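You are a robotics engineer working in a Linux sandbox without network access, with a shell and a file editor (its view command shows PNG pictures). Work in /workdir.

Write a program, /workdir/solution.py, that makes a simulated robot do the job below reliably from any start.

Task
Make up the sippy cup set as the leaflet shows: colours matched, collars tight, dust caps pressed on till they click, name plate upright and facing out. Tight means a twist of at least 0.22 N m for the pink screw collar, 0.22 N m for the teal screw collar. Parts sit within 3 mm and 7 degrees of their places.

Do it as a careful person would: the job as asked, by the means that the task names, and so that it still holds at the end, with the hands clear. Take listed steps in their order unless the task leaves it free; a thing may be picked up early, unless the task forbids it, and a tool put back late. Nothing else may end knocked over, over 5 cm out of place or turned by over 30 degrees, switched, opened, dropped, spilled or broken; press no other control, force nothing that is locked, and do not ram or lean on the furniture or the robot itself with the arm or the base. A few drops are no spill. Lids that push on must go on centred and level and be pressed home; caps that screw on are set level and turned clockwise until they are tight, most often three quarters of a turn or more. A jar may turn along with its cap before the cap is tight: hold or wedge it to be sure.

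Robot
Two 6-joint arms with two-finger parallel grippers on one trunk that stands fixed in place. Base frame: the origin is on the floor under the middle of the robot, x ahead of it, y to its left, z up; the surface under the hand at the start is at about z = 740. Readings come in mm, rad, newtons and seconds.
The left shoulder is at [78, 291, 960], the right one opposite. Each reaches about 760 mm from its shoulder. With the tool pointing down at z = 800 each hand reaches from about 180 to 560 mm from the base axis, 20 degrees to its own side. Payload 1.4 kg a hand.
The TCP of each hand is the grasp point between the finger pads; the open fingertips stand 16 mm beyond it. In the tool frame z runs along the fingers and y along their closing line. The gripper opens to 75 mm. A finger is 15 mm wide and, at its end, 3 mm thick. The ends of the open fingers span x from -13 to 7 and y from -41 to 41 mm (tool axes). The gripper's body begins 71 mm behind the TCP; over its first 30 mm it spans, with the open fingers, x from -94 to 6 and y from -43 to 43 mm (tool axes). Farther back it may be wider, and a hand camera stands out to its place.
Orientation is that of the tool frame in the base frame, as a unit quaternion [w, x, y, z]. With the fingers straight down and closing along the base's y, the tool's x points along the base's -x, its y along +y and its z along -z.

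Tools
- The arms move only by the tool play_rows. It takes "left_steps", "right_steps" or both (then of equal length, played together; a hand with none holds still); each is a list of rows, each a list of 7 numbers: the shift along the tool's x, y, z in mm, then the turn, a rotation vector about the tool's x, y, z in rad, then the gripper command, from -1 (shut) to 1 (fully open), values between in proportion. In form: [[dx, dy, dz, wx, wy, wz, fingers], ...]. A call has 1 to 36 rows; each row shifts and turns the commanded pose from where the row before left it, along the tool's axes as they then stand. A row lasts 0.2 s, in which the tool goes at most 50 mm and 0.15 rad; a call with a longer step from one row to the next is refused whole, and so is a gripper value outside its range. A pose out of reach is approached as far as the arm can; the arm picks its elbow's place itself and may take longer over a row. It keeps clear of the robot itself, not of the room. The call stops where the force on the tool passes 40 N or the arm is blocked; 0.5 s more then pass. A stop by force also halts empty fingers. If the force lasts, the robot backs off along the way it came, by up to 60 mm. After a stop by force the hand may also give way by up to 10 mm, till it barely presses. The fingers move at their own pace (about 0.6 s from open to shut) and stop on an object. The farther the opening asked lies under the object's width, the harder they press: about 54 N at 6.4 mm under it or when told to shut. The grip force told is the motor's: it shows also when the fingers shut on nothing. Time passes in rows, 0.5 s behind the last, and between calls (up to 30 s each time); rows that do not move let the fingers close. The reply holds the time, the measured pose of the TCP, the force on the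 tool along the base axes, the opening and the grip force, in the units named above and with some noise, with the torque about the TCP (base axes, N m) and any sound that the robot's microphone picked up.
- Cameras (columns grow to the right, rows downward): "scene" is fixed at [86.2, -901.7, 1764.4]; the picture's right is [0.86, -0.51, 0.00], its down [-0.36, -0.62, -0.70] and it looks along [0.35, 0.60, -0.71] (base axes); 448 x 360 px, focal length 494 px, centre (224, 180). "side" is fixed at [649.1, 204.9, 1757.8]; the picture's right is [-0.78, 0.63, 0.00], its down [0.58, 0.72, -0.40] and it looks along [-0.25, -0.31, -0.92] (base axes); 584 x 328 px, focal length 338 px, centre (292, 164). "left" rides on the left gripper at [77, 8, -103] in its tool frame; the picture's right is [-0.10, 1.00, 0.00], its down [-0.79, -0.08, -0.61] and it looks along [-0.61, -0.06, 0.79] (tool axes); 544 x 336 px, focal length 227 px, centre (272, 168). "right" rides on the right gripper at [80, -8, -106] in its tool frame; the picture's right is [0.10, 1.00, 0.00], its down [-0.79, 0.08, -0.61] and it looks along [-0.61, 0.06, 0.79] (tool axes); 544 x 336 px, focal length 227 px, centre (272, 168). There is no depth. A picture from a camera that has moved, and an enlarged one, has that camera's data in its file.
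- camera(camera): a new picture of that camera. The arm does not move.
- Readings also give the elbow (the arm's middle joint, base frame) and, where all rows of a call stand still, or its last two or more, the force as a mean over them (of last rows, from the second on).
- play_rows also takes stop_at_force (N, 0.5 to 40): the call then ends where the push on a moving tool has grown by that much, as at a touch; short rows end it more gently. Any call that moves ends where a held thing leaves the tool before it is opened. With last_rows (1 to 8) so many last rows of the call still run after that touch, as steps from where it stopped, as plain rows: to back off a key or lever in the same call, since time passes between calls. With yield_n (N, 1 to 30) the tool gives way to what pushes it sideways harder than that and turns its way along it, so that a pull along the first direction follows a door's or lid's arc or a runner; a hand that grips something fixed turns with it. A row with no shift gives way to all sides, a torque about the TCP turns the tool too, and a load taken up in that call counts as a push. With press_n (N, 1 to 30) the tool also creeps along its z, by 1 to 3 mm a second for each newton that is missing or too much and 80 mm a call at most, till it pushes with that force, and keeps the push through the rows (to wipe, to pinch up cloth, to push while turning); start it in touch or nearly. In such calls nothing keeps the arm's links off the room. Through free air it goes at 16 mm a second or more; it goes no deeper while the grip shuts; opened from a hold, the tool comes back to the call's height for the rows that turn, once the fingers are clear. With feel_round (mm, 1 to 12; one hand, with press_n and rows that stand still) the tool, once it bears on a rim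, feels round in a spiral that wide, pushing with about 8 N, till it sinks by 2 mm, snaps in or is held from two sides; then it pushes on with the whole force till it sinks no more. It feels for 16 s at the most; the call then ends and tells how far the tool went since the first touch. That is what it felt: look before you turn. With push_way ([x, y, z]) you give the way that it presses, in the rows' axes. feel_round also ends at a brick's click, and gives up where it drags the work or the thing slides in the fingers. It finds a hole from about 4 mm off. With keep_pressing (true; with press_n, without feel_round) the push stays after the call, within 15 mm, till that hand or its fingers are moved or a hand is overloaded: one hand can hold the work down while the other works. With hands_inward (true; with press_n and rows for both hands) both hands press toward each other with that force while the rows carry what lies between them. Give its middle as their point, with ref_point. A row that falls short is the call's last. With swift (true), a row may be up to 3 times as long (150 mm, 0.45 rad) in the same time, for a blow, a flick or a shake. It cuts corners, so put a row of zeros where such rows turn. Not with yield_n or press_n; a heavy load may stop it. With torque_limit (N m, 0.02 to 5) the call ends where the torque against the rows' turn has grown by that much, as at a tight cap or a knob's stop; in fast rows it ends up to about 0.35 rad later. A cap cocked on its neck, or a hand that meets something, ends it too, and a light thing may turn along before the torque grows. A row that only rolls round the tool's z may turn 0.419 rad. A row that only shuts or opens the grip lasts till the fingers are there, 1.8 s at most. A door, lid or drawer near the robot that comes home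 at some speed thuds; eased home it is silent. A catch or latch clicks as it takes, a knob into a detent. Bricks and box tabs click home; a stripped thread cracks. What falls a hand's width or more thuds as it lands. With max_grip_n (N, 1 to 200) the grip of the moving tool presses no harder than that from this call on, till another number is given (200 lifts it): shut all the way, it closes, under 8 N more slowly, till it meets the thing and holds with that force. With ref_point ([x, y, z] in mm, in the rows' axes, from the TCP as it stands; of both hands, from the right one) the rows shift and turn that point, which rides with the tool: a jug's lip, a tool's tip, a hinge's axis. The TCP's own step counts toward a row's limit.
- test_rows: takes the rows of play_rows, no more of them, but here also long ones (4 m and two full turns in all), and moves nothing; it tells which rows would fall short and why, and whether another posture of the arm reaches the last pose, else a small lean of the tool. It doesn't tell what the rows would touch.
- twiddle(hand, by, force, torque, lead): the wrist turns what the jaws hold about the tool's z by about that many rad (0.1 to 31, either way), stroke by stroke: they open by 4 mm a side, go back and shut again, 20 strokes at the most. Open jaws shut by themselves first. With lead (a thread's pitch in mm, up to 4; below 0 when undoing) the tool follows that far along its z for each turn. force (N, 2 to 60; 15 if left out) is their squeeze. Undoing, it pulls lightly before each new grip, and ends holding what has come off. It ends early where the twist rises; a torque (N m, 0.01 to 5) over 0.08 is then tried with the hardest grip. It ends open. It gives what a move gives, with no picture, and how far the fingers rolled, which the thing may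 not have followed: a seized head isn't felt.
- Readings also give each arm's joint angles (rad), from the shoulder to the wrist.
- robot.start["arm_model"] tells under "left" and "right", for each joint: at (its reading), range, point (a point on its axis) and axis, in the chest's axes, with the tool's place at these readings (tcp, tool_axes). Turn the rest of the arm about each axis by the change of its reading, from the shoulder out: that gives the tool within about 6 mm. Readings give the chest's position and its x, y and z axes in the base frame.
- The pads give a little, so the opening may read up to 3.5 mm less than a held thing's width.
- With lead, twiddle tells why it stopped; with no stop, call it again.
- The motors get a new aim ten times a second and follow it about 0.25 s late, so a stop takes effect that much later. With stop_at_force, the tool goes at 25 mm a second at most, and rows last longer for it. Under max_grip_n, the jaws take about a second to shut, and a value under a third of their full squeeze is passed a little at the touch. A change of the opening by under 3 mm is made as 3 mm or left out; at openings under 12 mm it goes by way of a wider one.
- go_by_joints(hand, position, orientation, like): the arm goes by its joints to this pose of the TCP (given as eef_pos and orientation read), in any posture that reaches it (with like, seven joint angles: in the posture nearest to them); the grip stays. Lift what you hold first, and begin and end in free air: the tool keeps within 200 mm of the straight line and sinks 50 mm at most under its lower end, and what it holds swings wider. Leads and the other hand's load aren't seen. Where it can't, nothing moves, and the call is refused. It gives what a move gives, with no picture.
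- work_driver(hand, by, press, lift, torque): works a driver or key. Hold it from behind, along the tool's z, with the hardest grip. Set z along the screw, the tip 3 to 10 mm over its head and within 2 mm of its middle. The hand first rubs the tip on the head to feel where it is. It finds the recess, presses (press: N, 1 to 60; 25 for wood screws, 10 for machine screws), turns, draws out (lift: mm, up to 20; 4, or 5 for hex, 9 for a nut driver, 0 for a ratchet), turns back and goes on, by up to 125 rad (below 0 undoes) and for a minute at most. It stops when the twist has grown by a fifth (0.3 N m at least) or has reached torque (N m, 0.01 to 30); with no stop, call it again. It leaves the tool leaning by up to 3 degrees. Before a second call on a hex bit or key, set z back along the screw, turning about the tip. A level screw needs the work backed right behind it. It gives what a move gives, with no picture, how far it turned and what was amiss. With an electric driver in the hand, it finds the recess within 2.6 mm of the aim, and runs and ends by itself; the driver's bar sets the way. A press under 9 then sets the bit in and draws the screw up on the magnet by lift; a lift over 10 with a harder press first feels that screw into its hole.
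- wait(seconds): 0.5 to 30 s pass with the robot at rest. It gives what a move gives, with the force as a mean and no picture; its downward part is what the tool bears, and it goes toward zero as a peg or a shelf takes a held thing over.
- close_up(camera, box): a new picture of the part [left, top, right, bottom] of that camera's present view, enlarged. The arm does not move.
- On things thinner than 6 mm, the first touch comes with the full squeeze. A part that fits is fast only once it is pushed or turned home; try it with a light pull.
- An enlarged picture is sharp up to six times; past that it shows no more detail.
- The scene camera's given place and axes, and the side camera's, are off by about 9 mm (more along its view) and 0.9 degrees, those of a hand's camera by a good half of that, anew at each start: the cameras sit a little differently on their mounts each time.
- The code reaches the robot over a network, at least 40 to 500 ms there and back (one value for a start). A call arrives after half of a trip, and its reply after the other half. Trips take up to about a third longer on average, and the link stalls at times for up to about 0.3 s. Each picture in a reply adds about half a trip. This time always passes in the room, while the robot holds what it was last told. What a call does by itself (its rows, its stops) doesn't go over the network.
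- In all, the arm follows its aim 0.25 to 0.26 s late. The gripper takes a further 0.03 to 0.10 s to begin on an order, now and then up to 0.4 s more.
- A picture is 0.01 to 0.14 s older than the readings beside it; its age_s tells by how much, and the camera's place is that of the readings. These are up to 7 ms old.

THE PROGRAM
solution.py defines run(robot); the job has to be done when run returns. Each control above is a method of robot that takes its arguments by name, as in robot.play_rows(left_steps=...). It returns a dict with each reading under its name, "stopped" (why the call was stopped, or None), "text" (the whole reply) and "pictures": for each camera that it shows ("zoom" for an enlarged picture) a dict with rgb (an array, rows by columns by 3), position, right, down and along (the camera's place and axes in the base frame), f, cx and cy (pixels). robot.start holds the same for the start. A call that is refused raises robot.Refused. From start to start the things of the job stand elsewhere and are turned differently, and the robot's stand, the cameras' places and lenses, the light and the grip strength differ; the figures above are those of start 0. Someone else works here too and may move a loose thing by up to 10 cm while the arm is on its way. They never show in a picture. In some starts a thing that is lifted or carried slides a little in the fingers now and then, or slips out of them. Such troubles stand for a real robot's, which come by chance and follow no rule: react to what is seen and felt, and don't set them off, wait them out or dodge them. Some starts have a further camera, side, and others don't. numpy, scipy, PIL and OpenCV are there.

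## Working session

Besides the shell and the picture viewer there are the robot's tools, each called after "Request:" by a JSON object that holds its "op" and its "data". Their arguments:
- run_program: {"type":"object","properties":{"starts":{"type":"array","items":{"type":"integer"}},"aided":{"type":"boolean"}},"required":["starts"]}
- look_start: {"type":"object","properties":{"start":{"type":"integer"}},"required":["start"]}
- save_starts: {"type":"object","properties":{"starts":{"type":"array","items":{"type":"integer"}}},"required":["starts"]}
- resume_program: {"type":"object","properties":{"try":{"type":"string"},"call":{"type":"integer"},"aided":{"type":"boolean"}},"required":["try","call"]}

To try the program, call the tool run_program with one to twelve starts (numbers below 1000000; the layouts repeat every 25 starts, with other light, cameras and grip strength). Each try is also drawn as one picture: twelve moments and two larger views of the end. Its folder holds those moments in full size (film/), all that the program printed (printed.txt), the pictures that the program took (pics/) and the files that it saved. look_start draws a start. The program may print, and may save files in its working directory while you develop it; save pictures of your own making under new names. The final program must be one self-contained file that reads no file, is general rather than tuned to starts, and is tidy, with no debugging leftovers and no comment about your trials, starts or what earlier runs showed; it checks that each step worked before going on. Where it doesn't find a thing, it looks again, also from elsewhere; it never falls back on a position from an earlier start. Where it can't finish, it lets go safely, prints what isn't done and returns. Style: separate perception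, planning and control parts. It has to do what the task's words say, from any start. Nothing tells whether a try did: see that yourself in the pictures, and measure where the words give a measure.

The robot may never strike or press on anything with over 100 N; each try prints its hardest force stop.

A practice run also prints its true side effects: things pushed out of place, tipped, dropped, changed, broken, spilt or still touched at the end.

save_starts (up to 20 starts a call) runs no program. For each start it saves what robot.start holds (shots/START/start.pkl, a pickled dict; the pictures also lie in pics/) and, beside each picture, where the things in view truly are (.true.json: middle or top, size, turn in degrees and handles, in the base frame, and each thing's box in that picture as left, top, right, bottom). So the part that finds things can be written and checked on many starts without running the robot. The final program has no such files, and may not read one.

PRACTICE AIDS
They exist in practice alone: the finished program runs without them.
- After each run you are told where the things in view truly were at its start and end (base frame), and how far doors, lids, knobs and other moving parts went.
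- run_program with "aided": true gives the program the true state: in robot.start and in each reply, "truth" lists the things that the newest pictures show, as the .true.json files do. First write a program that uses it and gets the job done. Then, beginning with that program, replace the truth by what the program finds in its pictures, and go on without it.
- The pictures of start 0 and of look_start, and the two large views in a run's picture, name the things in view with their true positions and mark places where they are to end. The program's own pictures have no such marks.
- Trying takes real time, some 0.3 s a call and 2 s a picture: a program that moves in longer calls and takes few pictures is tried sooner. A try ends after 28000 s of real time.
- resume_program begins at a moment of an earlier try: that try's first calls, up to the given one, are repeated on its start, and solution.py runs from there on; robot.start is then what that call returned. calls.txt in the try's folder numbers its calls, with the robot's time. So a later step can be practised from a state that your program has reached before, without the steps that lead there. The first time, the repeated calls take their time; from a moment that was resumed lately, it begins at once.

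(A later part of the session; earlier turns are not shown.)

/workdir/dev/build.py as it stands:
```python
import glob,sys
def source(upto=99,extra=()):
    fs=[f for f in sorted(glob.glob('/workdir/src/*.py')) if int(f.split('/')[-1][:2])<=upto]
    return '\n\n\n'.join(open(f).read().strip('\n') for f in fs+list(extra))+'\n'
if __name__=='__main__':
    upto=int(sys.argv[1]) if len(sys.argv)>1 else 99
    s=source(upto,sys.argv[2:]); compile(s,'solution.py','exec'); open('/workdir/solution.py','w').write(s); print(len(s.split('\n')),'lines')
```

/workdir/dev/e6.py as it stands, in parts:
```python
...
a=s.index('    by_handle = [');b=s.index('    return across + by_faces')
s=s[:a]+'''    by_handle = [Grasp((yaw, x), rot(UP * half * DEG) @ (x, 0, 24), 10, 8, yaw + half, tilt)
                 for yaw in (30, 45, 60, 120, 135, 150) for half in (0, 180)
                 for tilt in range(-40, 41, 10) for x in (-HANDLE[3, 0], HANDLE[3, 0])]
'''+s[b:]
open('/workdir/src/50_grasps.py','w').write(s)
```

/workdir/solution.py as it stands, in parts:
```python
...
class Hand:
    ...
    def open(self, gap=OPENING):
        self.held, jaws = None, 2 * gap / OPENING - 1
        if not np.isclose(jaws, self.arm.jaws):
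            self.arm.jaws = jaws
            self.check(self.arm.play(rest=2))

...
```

```bash
cd /workdir; cat src/40_vision.py src/70_arm.py
```

```text
# ======================================================================
# Perception: pictures, and fitting a shape's edges to them.
# ======================================================================

def ramp(value, low, high):
    return np.clip((value - low) / (high - low), 0, 1)


def white_balance(rgb):
    """Gains that make the commonest pale colour of a picture, which is the table's, a neutral grey."""
    logs = np.log(np.asarray(rgb, float)[::3, ::3, :3].reshape(-1, 3) + 4)
    logs = logs[logs.mean(1) > np.median(logs.mean(1))]
    casts, cast = logs - logs.mean(1, keepdims=True), np.zeros(3)
    for width in (0.15, 0.1, 0.06, 0.04, 0.03):
        weight = np.exp(-np.sum((casts - cast) ** 2, axis=1) / width ** 2) + 1e-9
        cast = weight @ casts / weight.sum()
    return np.exp(-cast)


def likeness(rgb, colour):
    logs = np.log(rgb + 6)
    red, blue, light = logs[..., 0] - logs[..., 1], logs[..., 2] - logs[..., 1], logs.mean(-1)
    if colour in ("black", "white"):
        plain = ramp(np.hypot(red, blue), 0.2, 0.12)
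        dark = ramp(np.percentile(light, 85) - light, 0.45, 0.7)
        if colour == "black":
            return plain * dark
        table = plain * (1 - dark)
        around = cv2.blur(table * light, (61, 61)) / (cv2.blur(table, (61, 61)) + 1e-6)
        return table * ramp(light - around - 2 * blue, 0.06, 0.2)
    if colour == "cream":
        return ramp(red - blue, 0.02, 0.045) * ramp(red - blue, 0.19, 0.14) * ramp(np.abs(red - 0.02), 0.07, 0.05)
    bluish = blue / (np.abs(red) + 0.03)
    rosy = ramp(bluish, -0.45, -0.1) * ramp(bluish, 0.8, 0.65)
    minty = ramp(np.abs(bluish), 0.75, 0.5)
    return ramp(light, 2.9, 3.3) * {
        "pink": ramp(red, 0.42, 0.55) * rosy,
        "pale pink": ramp(red, 0.09, 0.16) * ramp(red, 0.55, 0.42) * rosy,
        "teal": ramp(-red, 0.42, 0.55) * minty,
        "pale teal": ramp(-red, 0.09, 0.16) * ramp(-red, 0.55, 0.42) * minty,
        "purple": ramp(red, 0.12, 0.22) * ramp(bluish, -0.5, -0.2) * ramp(rgb[..., 0], 160, 125),
        "wood": ramp(red, 0.06, 0.12) * ramp(-blue, 0.16, 0.26),
    }[colour]


class View:
    """A picture with the pose of its camera (columns: right, down, along)."""

    def __init__(self, picture, pose=None, balance=1.0):
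        self.rgb = (np.asarray(picture["rgb"])[..., :3] * balance).astype(np.float32)
        self.f = float(picture["f"])
        self.centre = np.array([picture["cx"], picture["cy"]]) - 0.5
        self.size = np.array(self.rgb.shape[1::-1])
        if pose is None:
            axes = np.c_[picture["right"], picture["down"], picture["along"]]
            pose = frame(picture["position"], Rotation.from_matrix(axes).as_matrix())
        self.pose = pose
        self.blocked, self.mount = np.zeros(self.rgb.shape[:2], bool), None
        self.smooth = cv2.GaussianBlur(self.rgb, (0, 0), 0.7)
        self.maps = {}

    @property
    def eye(self):
        return self.pose[:3, 3]

    def project(self, P):
        C = (np.asarray(P, float) - self.eye) @ self.pose[:3, :3]
        depth = np.maximum(C[..., 2:], 1.0)
        return self.centre + self.f * C[..., :2] / depth, depth[..., 0]

    def ray(self, uv):
        xy = (np.asarray(uv, float) - self.centre) / self.f
        return np.concatenate([xy, np.ones_like(xy[..., :1])], -1) @ self.pose[:3, :3].T

    def on_level(self, uv, z):
        ray = self.ray(uv)
        return self.eye + ray * ((z - self.eye[2]) / np.minimum(ray[..., 2:], -1e-3))

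    def contains(self, uv, margin=2):
        return np.all((uv >= margin) & (uv <= self.size - 1 - margin), axis=-1)

    def shows(self, P):
        """Which points are in the picture and not behind the fingers."""
        uv, depth = self.project(P)
        px = np.clip(np.round(uv), 0, self.size - 1).astype(int)
        behind = self.blocked[px[..., 1], px[..., 0]]
        if self.mount is not None:
            behind &= apply(self.mount @ inv(self.pose), P)[..., 0] < FINGER_FRONT
        return self.contains(uv) & (depth > 20) & ~behind

    def sees(self, P, things):
        """Which points are shown and not behind any of these things."""
        seen = self.shows(P)
        for thing in things:
            if seen.any():
                seen[seen] = ~thing.hides(P[seen], self.eye)
        return seen

    def block_gripper(self, mount, gap):
        """Marks the pixels that the gripper covers; mount is the camera's pose in the tool frame."""
        covered = np.zeros(self.rgb.shape[:2], np.uint8)
        for piece in gripper_pieces(gap):
            corners = self.project(apply(self.pose @ inv(mount), piece))[0]
            cv2.fillConvexPoly(covered, cv2.convexHull(np.round(corners).astype(np.int32)), 1)
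        self.blocked, self.mount = cv2.dilate(covered, np.ones((5, 5), np.uint8)) > 0, mount

    def grain(self, blur):
        """The direction of nearby edges at each pixel, as the cosine and sine of twice their normal's angle."""
        if blur not in self.maps:
            gx, gy = (cv2.Sobel(self.smooth, -1, *axis) / 8 for axis in ((1, 0), (0, 1)))
            xx, xy, yy = (np.mean(v, axis=-1) for v in (gx * gx, gx * gy, gy * gy))
            field = np.dstack([xx - yy, 2 * xy]) / (xx + yy + 3.0 ** 2)[..., None]
            self.maps[blur] = cv2.GaussianBlur(field, (0, 0), blur) * np.float32(np.hypot(1, blur / 1.2))
        return self.maps[blur]

    def tint(self, colour):
        """How much each pixel looks like a colour, from 0 to 1."""
        if colour not in self.maps:
            self.maps[colour] = likeness(self.smooth, colour).astype(np.float32)
        return self.maps[colour]

    def sample(self, image, uv):
        flat = uv.reshape(len(uv), -1, 2).astype(np.float32)
        values = cv2.remap(image, flat[..., 0], flat[..., 1], cv2.INTER_LINEAR, borderMode=cv2.BORDER_REPLICATE)
        return values.reshape(uv.shape[:-1] + image.shape[2:])

    def across(self, P, T):
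        """Pixels of edge points, their normals there, and the pixels moved along these per mm of each point."""
        uv, depth = self.project(P)
        tangent = unit(self.project(P + 0.2 * T)[0] - uv)
        normal = np.c_[-tangent[:, 1], tangent[:, 0]]
        inward = -np.einsum("ij,ij->i", normal, uv - self.centre)
        slope = np.c_[self.f * normal, inward] / depth[:, None] @ self.pose[:3, :3].T
        return uv, normal, slope

    def profiles(self, uv, normal, reach, width):
        """Colours along each normal from -reach to reach, averaged along the edge."""
        tangent = np.c_[normal[:, 1], -normal[:, 0]]
        out = np.arange(-reach, reach + 1)[None, :, None, None] * normal[:, None, None]
        side = np.arange(-width, width + 1)[None, None, :, None] * tangent[:, None, None]
        return self.sample(self.smooth, uv[:, None, None] + out + side).mean(2)


class Sighting:
    """Edge points of a shape in one view, each with the likeliest places of a picture edge beside it."""

    PEAKS = 4

    def __init__(self, view, P, T, reach, lines=False):
        self.view, self.lines = view, lines
        self.uv, self.normal, _ = view.across(P, T)
        if lines:
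            grey = view.profiles(self.uv, self.normal, reach + 3, 3).mean(-1)
            response = grey[:, 2:-2] - (grey[:, :-4] + grey[:, 4:]) / 2
            response *= 3 * (np.abs(grey[:, :-4] - grey[:, 4:]) < 8)
        else:
            colours = view.profiles(self.uv, self.normal, reach + 2, 1)
            step = colours[:, 2:] - colours[:, :-2]
            grey = step.mean(-1, keepdims=True)
            response = np.sqrt(grey[..., 0] ** 2 + 4 * np.mean((step - grey) ** 2, axis=-1))
        left, middle, right = response[:, :-2], response[:, 1:-1], response[:, 2:]
        peak = np.where((middle > left) & (middle >= right), middle, 0)
        offset = np.arange(-reach, reach + 1) + (right - left) / (2 * np.maximum(2 * middle - left - right, 1e-6))
        offset = np.clip(offset, -reach - 1, reach + 1)
        peak *= view.contains(self.uv[:, None] + offset[..., None] * self.normal[:, None], 1)
        best = np.argsort(-peak, axis=1)[:, :self.PEAKS]
        self.offsets = np.take_along_axis(offset, best, 1)
        peak = np.maximum(np.take_along_axis(peak, best, 1), 0)
        self.strengths = peak ** 2 / (peak ** 2 + 8.0 ** 2) * np.sqrt(peak / (peak[:, :1] + 1e-6))

    def match(self, P, T, tolerance):
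        """For the points as they now lie: miss in pixels, its weight, and its slope."""
        uv, _, slope = self.view.across(P, T)
        miss = self.offsets - np.einsum("ij,ij->i", uv - self.uv, self.normal)[:, None]
        merit = self.strengths / (1 + (miss / tolerance) ** 2) ** 2
        rows, best = np.arange(len(P)), merit.argmax(1)
        return miss[rows, best], merit[rows, best], slope


class Thing:
    """A thing of some kind at a pose.

    The doubt is the covariance of a step about its pivot, or None where the pose counts as exact.
    """

    def __init__(self, name, kind, pose=None, doubt=None, colour=None):
        self.name, self.kind, self.shape, self.colour = name, kind, SHAPES[kind], colour
        self.pose, self.doubt, self.pivot = pose, doubt, self.shape.middle

    def at(self, pose, doubt=None):
        other = copy.copy(self)
        other.pose, other.doubt = pose, doubt
        return other

    def after(self, step):
        """The pose after a step about the pivot."""
        return nudged(self.hub, step) @ frame(-self.pivot)

    @property
    def hub(self):
        return self.pose @ frame(self.pivot)

    @property
    def middle(self):
        return apply(self.pose, self.shape.middle)

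    @property
    def skin(self):
        return apply(self.pose, self.shape.skin)

    def distance(self, P):
        return self.shape.distance(apply(inv(self.pose), P))

    def hides(self, P, eye):
        back = inv(self.pose)
        return self.shape.hides(apply(back, P), apply(back, eye))

    def pixel_size(self, view):
        """How many mm a pixel of the view covers on this thing."""
        return (self.distance(view.eye[None])[0] + min(self.shape.radius / 2, 40)) / view.f

    def outline(self, view, others=(), pixels=7, lines=False):
        """Points and tangents of the edges (or lines) that the view shows of this thing."""
        spacing = GRID if lines else pixels * self.pixel_size(view)
        P, T = self.shape.lines if lines else self.shape.edges(apply(inv(self.pose), view.eye), spacing)
        P, T = apply(self.pose, P), T @ self.pose[:3, :3].T
        apart = np.linalg.norm(view.project(P + spacing * T)[0] - view.project(P)[0], axis=1)
        share = np.minimum(apart / (0.6 * pixels), 1)
        if lines:
            share *= np.abs(np.sum(view.across(P, T)[2] * np.cross(T, UP), axis=1)) * GRID > pixels
        seen = np.diff(np.floor(np.cumsum(share) + 0.5), prepend=0) > 0
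        seen[seen] = view.sees(P[seen], [other for other in others if other.name != self.name])
        return P[seen], T[seen]


class Group:
    """The shape of things that move as one, in the frame of the first. Rings, which sit loosely, give no edges."""

    lines = None

    def __init__(self, things):
        first = things[0]
        self.members = [thing.at(inv(first.pose) @ thing.pose) for thing in things]
        self.sparse, self.middle, self.radius = first.shape.sparse, first.shape.middle, first.shape.radius

    def distance(self, P):
        return np.min([member.distance(P) for member in self.members], axis=0)

    def hides(self, P, eye):
        return np.any([member.hides(P, eye) for member in self.members], axis=0)

    def edges(self, eye, spacing):
        strokes = []
        for member in self.members:
            if member.kind != "ring":
                P, T = member.shape.edges(apply(inv(member.pose), eye), spacing)
                strokes.append((apply(member.pose, P), T @ member.pose[:3, :3].T))
        P, T = joined(strokes)
        seen = ~self.hides(P, eye)
        return P[seen], T[seen]


def grouped(things):
    """The first of these things, with the shape of them all."""
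    whole = copy.copy(things[0])
    if len(things) > 1:
        whole.shape = Group(things)
    return whole


def spread(shift, turn):
    """A pose covariance from standard deviations of the shift (mm) and the turn (degrees)."""
    return np.diag(np.r_[np.ones(3) * shift, np.ones(3) * turn * DEG] ** 2)


# A fit of the first quality is no chance likeness; one of the second leaves no room for a clearly better one.
BELIEVABLE, PLAIN_FIT = 0.24, 0.55


class Fit:
    """Moves things, and the camera if it is in doubt, until their edges lie on those of the pictures.

    With a camera_doubt, all the views were taken from one place. The priors name where a thing's hub
    or the camera is expected, if not where it starts.
    """

    def __init__(self, views, things, others=(), camera_doubt=None, priors=()):
        self.views, self.things, self.others = views, things, list(others)
        self.loose = [t for t in things if t.doubt is not None]
        self.moves_camera, priors = camera_doubt is not None, dict(priors)
        self.priors = [(priors.get(t.name, t.hub), np.linalg.inv(t.doubt)) for t in self.loose]
        if self.moves_camera:
            self.priors.append((priors.get("camera", views[0].pose), np.linalg.inv(camera_doubt)))

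    def poses(self):
        return [t.hub for t in self.loose] + [self.views[0].pose] * self.moves_camera

    def run(self, reach, finest=0.0):
        """Looks for edges up to reach mm away, then ever nearer, down to a pixel or two."""
        pixel = min(t.pixel_size(v) for t in self.things for v in self.views)
        while True:
            sightings = self.sight(reach)
            for _ in range(4):
                self.step(sightings, reach / 3)
            if reach < max(2.5 * pixel, finest):
                return self
            reach /= 2.2

    def sight(self, reach):
        sightings = []
        for view, thing in itertools.product(self.views, self.things):
            pixel, back = thing.pixel_size(view), inv(thing.pose)
            ruled = thing.shape.lines is not None and reach < GRID / 3
            for lines in (False, True)[:1 + ruled]:
                P, T = thing.outline(view, self.others, lines=lines)
                if len(P):
                    sighting = Sighting(view, P, T, int(np.clip(reach / pixel, 3, 40)), lines)
                    sightings.append((thing, sighting, apply(back, P), T @ back[:3, :3].T, pixel))
        return sightings

    def step(self, sightings, tolerance):
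        size = 6 * len(self.priors)
        normal, pull = np.zeros((size, size)), np.zeros(size)
        self.support, self.tally = 0.0, {t.name: np.zeros(2) for t in self.things}
        for thing, sighting, P, T, pixel in sightings:
            P, T = apply(thing.pose, P), T @ thing.pose[:3, :3].T
            width = max(tolerance / pixel, 0.9)
            miss, merit, slope = sighting.match(P, T, width)
            self.support += merit.sum()
            if not sighting.lines:
                self.tally[thing.name] += merit.sum(), len(merit)
            J = np.zeros((len(P), size))
            if thing.doubt is not None:
                k = 6 * self.loose.index(thing)
                J[:, k:k + 6] = np.c_[slope, np.cross(P - thing.hub[:3, 3], slope)]
            if self.moves_camera:
                J[:, -6:] = -np.c_[slope, np.cross(P - sighting.view.eye, slope)]
            weight = merit / width
            normal += J.T @ (J * weight[:, None])
            pull += J.T @ (weight * miss)
        self.strain = 0.0
        for i, (pose, (prior, firmness)) in enumerate(zip(self.poses(), self.priors)):
            k, back = slice(6 * i, 6 * i + 6), difference(prior, pose)
            normal[k, k] += firmness
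            pull[k] += firmness @ back
            self.strain += back @ firmness @ back
        self.covariance = np.linalg.inv(normal)
        steps = (self.covariance @ pull).reshape(-1, 6)
        for thing, step in zip(self.loose, steps):
            thing.pose = thing.after(step)
        if self.moves_camera:
            pose = nudged(self.views[0].pose, steps[-1])
            for view in self.views:
                view.pose = pose

    def quality(self, thing):
        """The share of the thing's edge points that found their edge."""
        found, sought = self.tally[thing.name]
        return found / (sought + 8)

    def doubt(self, thing=None):
        """What doubt is left about a thing, or else about the camera."""
        k = 6 * (len(self.loose) if thing is None else self.loose.index(thing))
        return self.covariance[k:k + 6, k:k + 6]


def edge_scores(view, P, T, moved, blur):
    """For each set of moved points (n, points, 3), how many of them lie on edges that run their way."""
    normal = view.across(P, T)[1]
    twice = np.c_[normal[:, 0] ** 2 - normal[:, 1] ** 2, 2 * normal[:, 0] * normal[:, 1]]
    uv = view.project(moved)[0]
    return (np.minimum(np.sum(view.sample(view.grain(blur), uv) * twice, -1), 1) * view.contains(uv)).sum(1)


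def stepped(P, steps, pivot):
    """Points after each of many steps about a pivot."""
    return (P - pivot) @ Rotation.from_rotvec(-steps[:, 3:]).as_matrix() + pivot + steps[:, None, :3]


def draws(doubt, count):
    """Steps spread as the doubt says, the first of them none at all."""
    steps = np.random.default_rng(0).multivariate_normal(np.zeros(6), doubt, count, check_valid="ignore")
    steps[0] = 0
    return steps
# ======================================================================
# Control: one arm, moved by what its motors read.
# ======================================================================

class Arm:
    """Plays rows, and keeps track of the pose that the arm was last told to take and how far it sags from that."""

    MOST_ROWS = 36
    STIFFNESS = 2.3

    def __init__(self, robot, side):
        self.robot, self.side = robot, side
        chest = frame(robot.start["chest position"], np.transpose(robot.start["chest axes"]))
        self.linkage = Linkage(robot.start["arm_model"][side], chest)
        self.clicks = 0
        self.note(robot.start)
        self.aim, self.jaws = self.reading, 1.0
        self.sag, self.free_sag, self.steps = np.zeros(6), np.zeros(6), 0

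    def note(self, reply):
        w, x, y, z = reply[self.side + "_orientation"]
        self.reading = frame(reply[self.side + "_eef_pos"], Rotation.from_quat([x, y, z, w]).as_matrix())
        self.gap = reply[self.side + "_finger_gap"]
        self.force = np.array(reply[self.side + "_contact_force"])
        self.moment = np.array(reply[self.side + "_moment"])
        self.clicks += bool(re.search("heard:.*(snap|click)", reply["text"]))

    @property
    def is_bumping(self):
        """Whether the arm feels more than its own friction can account for."""
        return length(self.force) > 24 or length(self.moment) > 0.6

    def rows_through(self, poses, pace):
        rows, at = [], self.aim
        for pose in poses:
            step = difference(pose, at)
            n = int(np.ceil(max(length(step[:3]) / pace, length(step[3:]) / 0.13, 1e-6)))
            for i in range(n):
                axes = between(at, pose, i / n)[:3, :3]
                rows.append([*(step[:3] @ axes / n), *(step[3:] @ axes / n)])
            at = pose
        return rows

    def play(self, poses=(), pace=35.0, rest=1, **options):
        """Goes through poses at pace mm a row, then stands for some rows. Tells whether it stopped short."""
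        rows = self.rows_through(poses, pace) + [[0.0] * 6] * rest
        rows = [[float(v) for v in (*row, self.jaws)] for row in rows]
        for first in range(0, len(rows), self.MOST_ROWS):
            reply = self.robot.play_rows(**{self.side + "_steps": rows[first:first + self.MOST_ROWS]}, **options)
            self.note(reply)
            if reply["stopped"] or "out of reach" in reply["text"]:
                self.aim = self.reading
                return True
        self.aim = poses[-1] if len(poses) else self.aim
        return False

    def go(self, readings, **options):
        """Moves so that the motors read these poses in turn, allowing for how the arm sags and trails."""
        far = length(difference(readings[-1], self.reading)[:3]) > 8
        stopped = self.play([nudged(pose, self.sag) for pose in readings], **options)
        self.steps = 0 if far or stopped else self.steps + 1
        gain = (1.0, 0.7, 0.5, 0.35)[min(self.steps, 3)]
        self.sag = self.sag + gain * (difference(self.aim, self.reading) - self.sag)
        return stopped

    @contextlib.contextmanager
    def touching(self):
        """Keeps what the arm yields while it presses on something from counting as its sag afterwards."""
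        self.free_sag = self.sag
        try:
            yield
        finally:
            self.sag, self.steps = self.free_sag, 0

    def bear(self, reading, force, **options):
        """Goes to a pose at whatever height presses down with about this force. The wrist's yield turns with it."""
        turn = rot(UP * difference(reading, self.reading)[5])
        self.sag, self.steps = self.free_sag + ((self.sag - self.free_sag).reshape(2, 3) @ turn.T).ravel(), 0
        sink = np.clip((force - self.force[2]) / self.STIFFNESS, -4, 4)
        return self.go([shifted(reading, UP * (self.reading[2, 3] - sink - reading[2, 3]))], pace=5.0, **options)
```

```bash
cd /workdir; cat src/44_calibration.py src/46_finding.py
```

```text
# ======================================================================
# Perception: where a hand truly is, given what its motors read.
# ======================================================================

# An arm's joint angles, the camera's step for one standard deviation of each fault, and the board's slides so far.
Posture = collections.namedtuple("Posture", "q faults slides")
Sight = collections.namedtuple("Sight", "posture gap doubt")


class Calibration:
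    """Learns the gap between an arm's readings and the truth from located pictures. All places count from the board.

    The gap is a sum of geometric faults (joint offsets, link lengths, the seats of the arm and of
    the camera), of the slides that the board has made, and of a rest that is alike only in like postures.
    """

    MEMORY = 70
    REST = spread(1.3, 0.25)
    NOISE = spread(0.3, 0.07)

    def __init__(self, linkage, told_mount):
        self.linkage, self.told_mount, self.mount = linkage, told_mount, told_mount
        self.sights, self.solver, self.true_linkage, self.slides = [], None, copy.copy(linkage), 0

    def posture(self, reading):
        q = self.linkage.inverse(reading[None])
        camera = reading @ self.told_mount
        links = [T[0] for T in self.linkage.links(q)]

        def shift(way, size):
            return np.r_[way, 0, 0, 0] * size

        def turn(axis, point, degrees):
            return np.r_[np.cross(axis, camera[:3, 3] - point), axis] * degrees * DEG

        faults = [turn(way, self.linkage.base, 1.5) for way in np.eye(3)]
        faults += [shift(way, size) for way, size in zip(np.eye(3), (15, 15, 4))]
        faults += [f for way in camera[:3, :3].T for f in (shift(way, 6), turn(way, camera[:3, 3], 0.7))]
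        for T, axis, point, angle in zip(links, self.linkage.axes, self.linkage.points, q[0] - self.linkage.rest):
            hinge = turn(T[:3, :3] @ axis, apply(T, point), 1)
            faults += [2 * hinge, 0.8 * angle * hinge]
            faults += [f for way in T[:3, :3].T for f in (shift(way, 1.5), turn(way, apply(T, point), 0.3))]
        return Posture(q[0], np.array(faults).T, self.slides)

    def kinship(self, a, b):
        """The covariance of the gaps in two postures. A slide is half as big as the level faults of the arm's seat."""
        apart = np.sum((a.q - b.q) ** 2)
        slides = min(a.slides, b.slides) * a.faults[:, 2:5] @ b.faults[:, 2:5].T / 4
        return a.faults @ b.faults.T + slides + self.REST * (0.7 * np.exp(-apart / 0.3) + 0.3 * np.exp(-apart / 0.02))

    def learn(self, reading, camera, doubt):
        sights, gap = self.sights, difference(camera, reading @ self.told_mount)
        sights.append(Sight(self.posture(reading), gap, 4 * doubt + self.NOISE))
        if len(sights) > self.MEMORY:
            del sights[self.MEMORY // 4]
        K = np.block([[self.kinship(a.posture, b.posture) + a.doubt * (a is b) for b in sights] for a in sights])
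        self.solver = linalg.cho_factor(K)
        self.weights = linalg.cho_solve(self.solver, np.concatenate([sight.gap for sight in sights]))
        self.fit_offsets()

    def fit_offsets(self):
        """Sums the gap up in two offsets of the linkage, which is near enough for planning."""
        readings = self.linkage.forward(np.array([sight.posture.q for sight in self.sights]))
        tools = [nudged(T @ self.told_mount, sight.gap) @ inv(self.mount) for T, sight in zip(readings, self.sights)]
        weights = np.repeat([1.0, 150.0], 3)
        slopes = [weights[:, None] * np.c_[lever(T[:3, 3]), linalg.block_diag(T[:3, :3], T[:3, :3])] for T in tools]
        gaps = [weights * difference(reading, tool) for reading, tool in zip(readings, tools)]
        slopes, gaps = np.vstack([*slopes, 0.15 * np.diag(np.tile(weights, 2))]), np.concatenate([*gaps, np.zeros(12)])
        steps = np.linalg.lstsq(slopes, gaps, rcond=None)[0].reshape(2, 6)
        self.true_linkage.base_offset, self.true_linkage.tool_offset = (nudged(np.eye(4), step) for step in steps)

    def camera(self, reading, slid=False):
        """The camera's true pose at a reading, and its doubt, which is greater if the board may just have slid."""
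        told, posture = reading @ self.told_mount, self.posture(reading)._replace(slides=self.slides + slid)
        doubt = self.kinship(posture, posture) + self.NOISE
        if not self.sights:
            return told, doubt
        kin = np.hstack([self.kinship(posture, sight.posture) for sight in self.sights])
        return nudged(told, kin @ self.weights), doubt - kin @ linalg.cho_solve(self.solver, kin.T)

    def tool(self, reading):
        return self.camera(reading)[0] @ inv(self.mount)

    def reading(self, tool):
        """What the motors read when the tool is truly at this pose."""
        reading = tool
        for _ in range(4):
            reading = tool @ inv(self.tool(reading)) @ reading
        return reading

    def fit_mount(self, views):
        """Finds the camera's true seat on the hand from the open fingers in its pictures."""
        views = [copy.copy(v) for v in views]
        fingers = Thing("fingers", "fingers", np.eye(4))
        for view in views:
            view.pose, view.mount, view.blocked = self.told_mount, None, np.zeros_like(view.blocked)
        P, T = fingers.outline(views[0])
        shifts = np.array(list(itertools.product(np.arange(-18, 19, 1.5), repeat=3)))
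        uv = views[0].project(P - shifts[:, None])[0]
        light = cv2.GaussianBlur(np.percentile([np.log(v.rgb.mean(-1) + 15) for v in views], 75, axis=0), (0, 0), 1.2)
        slope = views[0].sample(np.dstack([cv2.Sobel(light, -1, 1, 0), cv2.Sobel(light, -1, 0, 1)]) / 8, uv)
        normal = views[0].across(P, T)[1]
        scores = np.sum(np.abs(np.sum(slope * normal, -1)) / (np.linalg.norm(slope, axis=-1) + 0.08), axis=1)
        for view in views:
            view.pose = shifted(self.told_mount, shifts[np.argmax(scores - np.sum(shifts ** 2, 1) / 100)])
        Fit(views, [fingers], (), spread(6, 0.5) / len(views), {"camera": self.told_mount}).run(2.5)
        self.mount = views[0].pose


def locate_camera(view, prior, doubt, board, landmarks=(), others=()):
    """Fits a view's camera to the board, and gives that fit.

    A camera in much doubt is first fitted from several guesses, with landmarks that tell the board's squares apart.
    """
    def fitted(guess, things, reach):
        view.pose = guess
        return Fit([view], things, others, doubt, {"camera": prior}).run(reach), view.pose

    view.pose = prior
    offset = lever(view.on_level(view.centre * [1, 0.5], BOARD_Z) - view.eye)
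    blur = np.sqrt(np.trace((offset @ doubt @ offset.T)[:3, :3]))
    if blur < 4:
        return fitted(prior, [board], max(1.5 * blur, 4))[0]
    ground, steps = [board] + [thing.at(thing.pose) for thing in landmarks], draws(doubt, 2500)
    P, T = joined([thing.outline(view, others, 12) for thing in ground])
    likely = np.argsort(-edge_scores(view, P, T, stepped(P, -steps, view.eye), 3.0))[:8] if len(P) else []
    fits = [fitted(nudged(prior, steps[i]), ground, min(1.5 * blur, 14)) for i in (0, *likely)]
    return fitted(max(fits, key=lambda entry: entry[0].support - entry[0].strain)[1], [board], 4)[0]


def lock_on(calibration, views, readings, board):
    """Locates an arm's first views and learns from them.

    A single view can fit the board wrongly and mislead the rest. So several take turns at being the
    first, each view is located again from what the others tell, and the best outcome is kept.
    """
    def located(first):
        found, scores = {}, {}
        for k in 2 * sorted(range(len(views)), key=lambda k: k != first):
            trial = Calibration(calibration.linkage, calibration.told_mount)
            for other in found.keys() - {k}:
                trial.learn(readings[other], *found[other])
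            fit = locate_camera(views[k], *trial.camera(readings[k]), board)
            found[k], scores[k] = (views[k].pose, fit.doubt()), fit.support - fit.strain
        return sum(scores.values()), found

    for k, (pose, doubt) in max(map(located, range(3)), key=lambda outcome: outcome[0])[1].items():
        views[k].pose = pose
        calibration.learn(readings[k], pose, doubt)


def guess_board(views):
    """The board's rough pose: where the table looks black from most views."""
    xs, ys = np.arange(150, 760, 5.0), np.arange(-800, 800, 5.0)
    P = np.stack(np.meshgrid(xs, ys, [BOARD_Z], indexing="ij"), -1)[:, :, 0]
    black, seen = np.zeros(P.shape[:2]), np.full(P.shape[:2], 0.5)
    for view in views:
        uv, shown = view.project(P)[0], view.shows(P)
        coloured = sum(view.tint(c) for c in ("wood", "pink", "teal", "pale pink", "pale teal"))
        black += shown * view.sample(2 * view.tint("black") - 1 + np.minimum(coloured, 1), uv)
        seen += shown
    best = None
    for yaw in np.radians(np.arange(-135, -44, 1.5)):
        outline = np.zeros((161, 161), np.float32)
        corners = np.array([(-1, -1, 0), (1, -1, 0), (1, 1, 0), (-1, 1, 0)]) * BOARD_SIZE / 2 @ rot(UP * yaw).T
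        cv2.fillConvexPoly(outline, np.round((corners[:, 1::-1] / 5 + 80) * 16).astype(np.int32), 1, shift=4)
        votes = cv2.filter2D((black / seen).astype(np.float32), -1, outline, borderType=cv2.BORDER_CONSTANT)
        if best is None or votes.max() > best[0]:
            best = votes.max(), P[np.unravel_index(votes.argmax(), votes.shape)], yaw
    return level_frame(*best[1], best[2])
# ======================================================================
# Perception: finding a thing in located pictures, however it lies.
# ======================================================================

# How each kind can come to rest: its tilt about its own x in degrees, and how many headings to try.
RESTS = {
    "stand": [(0, 72)],
    "block": [(0, 1)],
    "cup": [(0, 1), (70, 16), (90, 16), (180, 1)],
    "ring": [(0, 24), (35, 18), (62, 24), (180, 24)],
    "spout": [(0, 1), (22, 6), (50, 8), (120, 12)],
    "collar": [(0, 1), (18, 6), (90, 8), (162, 6), (180, 1)],
    "cap": [(0, 1), (20, 6), (90, 8), (160, 6), (180, 1)],
    "plate": [(90, 24), (-90, 24)],
}
CELL = 6.0
CELLS = np.stack(np.meshgrid(np.arange(180, 800, CELL), np.arange(-720, 720, CELL), [0], indexing="ij"), -1)[:, :, 0]


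def clearance(P, things, table=True, enough=50.0):
    """How far each point is from these things and the table, up to enough."""
    gaps = np.minimum(P[..., 2] - TABLE_Z, enough) if table else np.full(P.shape[:-1], float(enough))
    for thing in things:
        offset = P - thing.middle
        near = np.einsum("...i,...i", offset, offset) < (thing.shape.radius + enough) ** 2
        if near.any():
            gaps[near] = np.minimum(gaps[near], thing.distance(P[near]))
    return gaps


def colour_map(views, colour, z):
    """For each cell of the table, the share of views that show this colour at height z."""
    P = CELLS + [0, 0, z]
    votes, seen = np.zeros(P.shape[:2]), np.full(P.shape[:2], 0.6)
    for view in views:
        uv, depth = view.project(P)
        weight = view.shows(P) * (depth < 520)
        votes += weight * view.sample(view.tint(colour), uv)
        seen += weight
    return votes / seen


class Clutter:
    """The big cream things at the back of the table (the leaflet, baskets), as a wall that slopes away."""

    RIM_HEIGHT, MARGIN = 85.0, 4.0

    def __init__(self, views):
        cream = (colour_map(views, "cream", BOARD_Z) > 0.4) & (CELLS[..., 0] > 350)
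        labels = ndimage.label(ndimage.binary_opening(cream, np.ones((3, 3))))[0]
        zone = np.zeros(cream.shape, np.uint8)
        for label in range(1, labels.max() + 1):
            cells = np.argwhere(labels == label)[:, ::-1].astype(np.int32)
            if np.ptp(cells, axis=0).max() * CELL > 100:
                cv2.fillConvexPoly(zone, cv2.convexHull(cells), 1)
        zone = np.maximum.accumulate(zone, axis=0)
        zone[-1] = 1
        self.outside = (ndimage.distance_transform_edt(1 - zone) - ndimage.distance_transform_edt(zone)) * CELL

    def beside(self, P):
        cell = np.clip(np.round((P[..., :2] - CELLS[0, 0, :2]) / CELL), 0, np.array(CELLS.shape[:2]) - 1).astype(int)
        return self.outside[cell[..., 0], cell[..., 1]]

    def distance(self, P):
        return self.beside(P) - self.MARGIN + np.maximum(P[..., 2] - TABLE_Z - self.RIM_HEIGHT, 0) * 0.6


def hunches(thing, views, others, clutter, most=5):
    """Places where a patch of the thing's colour and size shows from most sides, the likeliest first."""
    size = min(thing.shape.radius, 60) / CELL
    patches = []
    for z in TABLE_Z + np.array([10, 20] if thing.kind == "spout" else [12, 30, 55]):
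        share = colour_map(views, thing.colour, z) ** 2 * (clearance(CELLS + [0, 0, z], others) > 2)
        around = cv2.GaussianBlur(share, (0, 0), size * 1.3)
        patches.append(cv2.GaussianBlur(share * (clutter.outside > 2 * CELL), (0, 0), size / 2) - around)
    patch = np.max(patches, axis=0)
    peaks = (patch == ndimage.maximum_filter(patch, 7)) & (patch > max(0.001, 0.05 * patch.max()))
    return CELLS[peaks][np.argsort(-patch[peaks])[:most]] + [0, 0, TABLE_Z + 30]


def best_views(views, place, others, most=4):
    """The views that show most of the room about a place, and from near."""
    P = place + np.array(list(itertools.product((-20, 0, 20), (-20, 0, 20), (-8, 12))))
    worth = np.array([v.sees(P, others).mean() ** 2 * v.f ** 0.5 / length(v.eye - place) for v in views])
    return [views[i] for i in np.argsort(-worth)[:most] if worth[i] > 0.15 * worth.max()]


def paint(thing, view):
    """Sample points of a thing, and the colour that they should have in this view."""
    P = thing.shape.sparse
    P = apply(thing.pose, P[P[:, 2] < CUP_SHOULDER - 8])
    from_behind = thing.kind == "plate" and apply(inv(thing.pose), view.eye)[1] > 0
    return P, "wood" if from_behind else thing.colour


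def colour_share(thing, views, others):
    right, seen = 0.0, 10.0
    for view in views:
        P, colour = paint(thing, view)
        P = P[view.sees(P, [other for other in others if other.name != thing.name])]
        if len(P):
            right, seen = right + view.sample(view.tint(colour), view.project(P)[0]).sum(), seen + len(P)
    return right / seen


def best_step(thing, steps, views, others=(), blur=2.0):
    """Of many small steps, the one that best lays a thing on the edges and on its colour: the score and the pose."""
    edges, colours, edge_count, colour_count = np.zeros(len(steps)), np.zeros(len(steps)), 3, 10
    pivot = thing.hub[:3, 3]
    for view in views:
        zoom = view.f / 230
        P, T = thing.outline(view, others, (7 + thing.shape.radius / 12) * zoom ** 0.7)
        if len(P):
            edges += edge_scores(view, P, T, stepped(P, steps, pivot), blur * zoom ** 0.7)
            edge_count += len(P)
        P, colour = paint(thing, view)
        P = P[:60][view.sees(P[:60], others)]
        if len(P):
            colours += view.sample(view.tint(colour), view.project(stepped(P, steps, pivot))[0]).sum(1)
            colour_count += len(P)
    scores = edges / edge_count + 0.7 * colours / colour_count
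    return scores.max(), thing.after(steps[scores.argmax()])


def settled(thing, doubt, views, others=(), reach=3.0):
    """Fits a thing that may be as far from its pose as the doubt says. Gives the fit's quality and the thing."""
    for share in (0.5, 0.25):
        thing = thing.at(best_step(thing, draws(doubt * share ** 2, 500), views, others, 1.5)[1], doubt)
    return Fit(views, [thing], others).run(reach).quality(thing), thing


def rough_pose(thing, tilt, count, place, levels, views):
    """The best pose near a place, on one of these levels, for one way that the thing can rest; and its score."""
    grid = np.arange(-24, 25, 4.0) * (3.5 if thing.kind == "stand" else 1.5 if thing.shape.radius > 50 else 1)
    steps = np.array(list(itertools.product(grid, grid, np.subtract(levels, TABLE_Z), [0], [0], [0])))
    trials = []
    for yaw in np.arange(count if thing.kind != "ring" or tilt % 180 else count // 2) * 2 * np.pi / count:
        R = rot(UP * yaw) @ rot([tilt * DEG, 0, 0])
        foot = np.r_[(place - R @ thing.shape.middle)[:2], TABLE_Z - (thing.shape.skin @ R[2]).min()]
        trials.append(best_step(thing.at(frame(foot, R)), steps, views))
    return max(trials, key=lambda r: r[0])


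def landed(thing, views, others):
    """The thing moved away from the cameras by as much as it floats, since blur makes it look too near."""
    away = unit(sum(unit(thing.middle - view.eye) for view in views))
    gap = np.clip(clearance(thing.skin, others).min(), 0, 9)
    return thing.at(shifted(thing.pose, away * gap / max(-away[2], 0.6)))


def stood(thing, others):
    """The thing with its doubt, and set exactly level where it plainly stands on a level."""
    if lean(thing.pose) < 7 * DEG and thing.kind not in ("ring", "plate"):
        for level in (TABLE_Z, BOARD_Z):
            pose = turned(thing.pose, rotvec(rot_between(thing.pose[:3, 2], UP)), thing.middle)
            if abs(pose[2, 3] - level) < 3:
                pose[2, 3] = level
                gap = clearance(thing.at(pose).skin, [o for o in others if o.kind == "board"]).min()
                if abs(gap) < 0.5:
                    return thing.at(pose, spread((2.5, 2.5, 0.1), (0.05, 0.05, 2)))
    return thing.at(thing.pose, spread(2, 3))


def rated(thing, views, others):
    """Fits a thing from very near its pose. Gives how believable the fit is, and the thing."""
    quality = Fit(views, [thing], others).run(2).quality(thing)
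    if any(other.kind == thing.kind and length(other.middle - thing.middle) < 20 for other in others):
        return 0.0, thing
    gap = clearance(thing.skin, others).min()
    hover = max(abs(gap) if thing.kind == "block" else gap, TABLE_Z - thing.skin[:, 2].min())
    plain = {"spout": 0.3, "plate": 0.3, "cup": 0.45}.get(thing.kind, 0.6)
    usual = 1.0 if lean(thing.pose) < 35 * DEG else 0.8
    return usual * quality * min(1, colour_share(thing, views, others) / plain) * ramp(hover, 14, 3), thing


def judge(thing, views, others, reach, turn):
    """Fits and rates a thing from a rough pose, or from an exact one if reach is 0."""
    if not reach:
        return rated(thing, views, others)
    thing = settled(thing, spread(reach, turn), views, others, reach * 0.6)[1]
    return max((rated(stood(guess, others), views, others) for guess in (thing, landed(thing, views, others))),
               key=lambda r: r[0])


def candidates(thing, views, others, places):
    """Believable poses of a thing near these places, with their scores, the best first."""
    rough = []
    for place in places:
        near, levels = best_views(views, place, others), [TABLE_Z, BOARD_Z]
        levels += [t.pose[2, 3] + STAND_SIZE[2] for t in others if t.kind == "stand" and t.distance(place[None]) < 20]
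        for tilt, count in RESTS[thing.kind] if near else ():
            score, pose = rough_pose(thing, tilt, count, place, levels, near)
            rough.append((score * (1.2 if tilt < 30 else 1), pose, near))
    rough = sorted(rough, key=lambda r: -r[0])[:8]
    reach, turn = {"stand": (12, 3), "block": (6, 3)}.get(thing.kind, (6, 12))
    return sorted((judge(thing.at(pose), near, others, reach, turn) for _, pose, near in rough), key=lambda r: -r[0])
```

```bash
cd /workdir; python3 dev/build.py 99; cat > tmp/unused.py <<'E'
import ast,re,collections
s=open('/workdir/solution.py').read();t=ast.parse(s)
defs=set()
for n in ast.walk(t):
    if isinstance(n,(ast.FunctionDef,ast.ClassDef)): defs.add(n.name)
    if isinstance(n,ast.Name) and isinstance(n.ctx,ast.Store): defs.add(n.id)
    if isinstance(n,ast.Attribute) and isinstance(n.ctx,ast.Store): defs.add(n.attr)
    if isinstance(n,ast.alias): defs.add((n.asname or n.name))
    if isinstance(n,ast.arg): defs.add(n.arg)
uses=collections.Counter()
for n in ast.walk(t):
    if isinstance(n,ast.Name) and isinstance(n.ctx,ast.Load): uses[n.id]+=1
    if isinstance(n,ast.Attribute) and isinstance(n.ctx,ast.Load): uses[n.attr]+=1
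print('unused',[d for d in defs if not uses[d] and not d.startswith('__')])
for f in ast.walk(t):
    if isinstance(f,ast.FunctionDef):
        st={n.id for n in ast.walk(f) if isinstance(n,ast.Name) and isinstance(n.ctx,ast.Store)}|{a.arg for a in f.args.args}
        ld={n.id for n in ast.walk(f) if isinstance(n,ast.Name) and isinstance(n.ctx,ast.Load)}
        u=st-ld-{'_','self'}
        if u: print(f.name,u)
E
python3 tmp/unused.py; grep -n "open(\|pickle\|truth\|TODO\|start [0-9]" solution.py; grep -n "print(" solution.py
```

```text
2625 lines
unused ['_']
edges {'eye'}
909:    """Learns the gap between an arm's readings and the truth from located pictures. All places count from the board.
1329:    The plate is seen edge on, so that a slot behind it and many far poses fit about as well as the truth.
1752:        """How far the hand stays from the robot's trunk, both in truth and as its motors read."""
2119:    def open(self, gap=OPENING):
2127:        self.open(min(gap, (self.arm.jaws + 1) / 2 * OPENING))
2129:        self.open(gap)
2163:            self.open(grasp.opening)
2584:                print(f"Taking stock: {mishap}.")
2624:    print("Not done: " + "; ".join(undone) + "." if undone else "The sippy cup set is made up.")
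```

```bash
cd /workdir; cp solution.py tmp/solution_v13.py; md5sum solution.py
```

```text
728ad127f81e3b34e31f7ebb97daf3b2  solution.py
```

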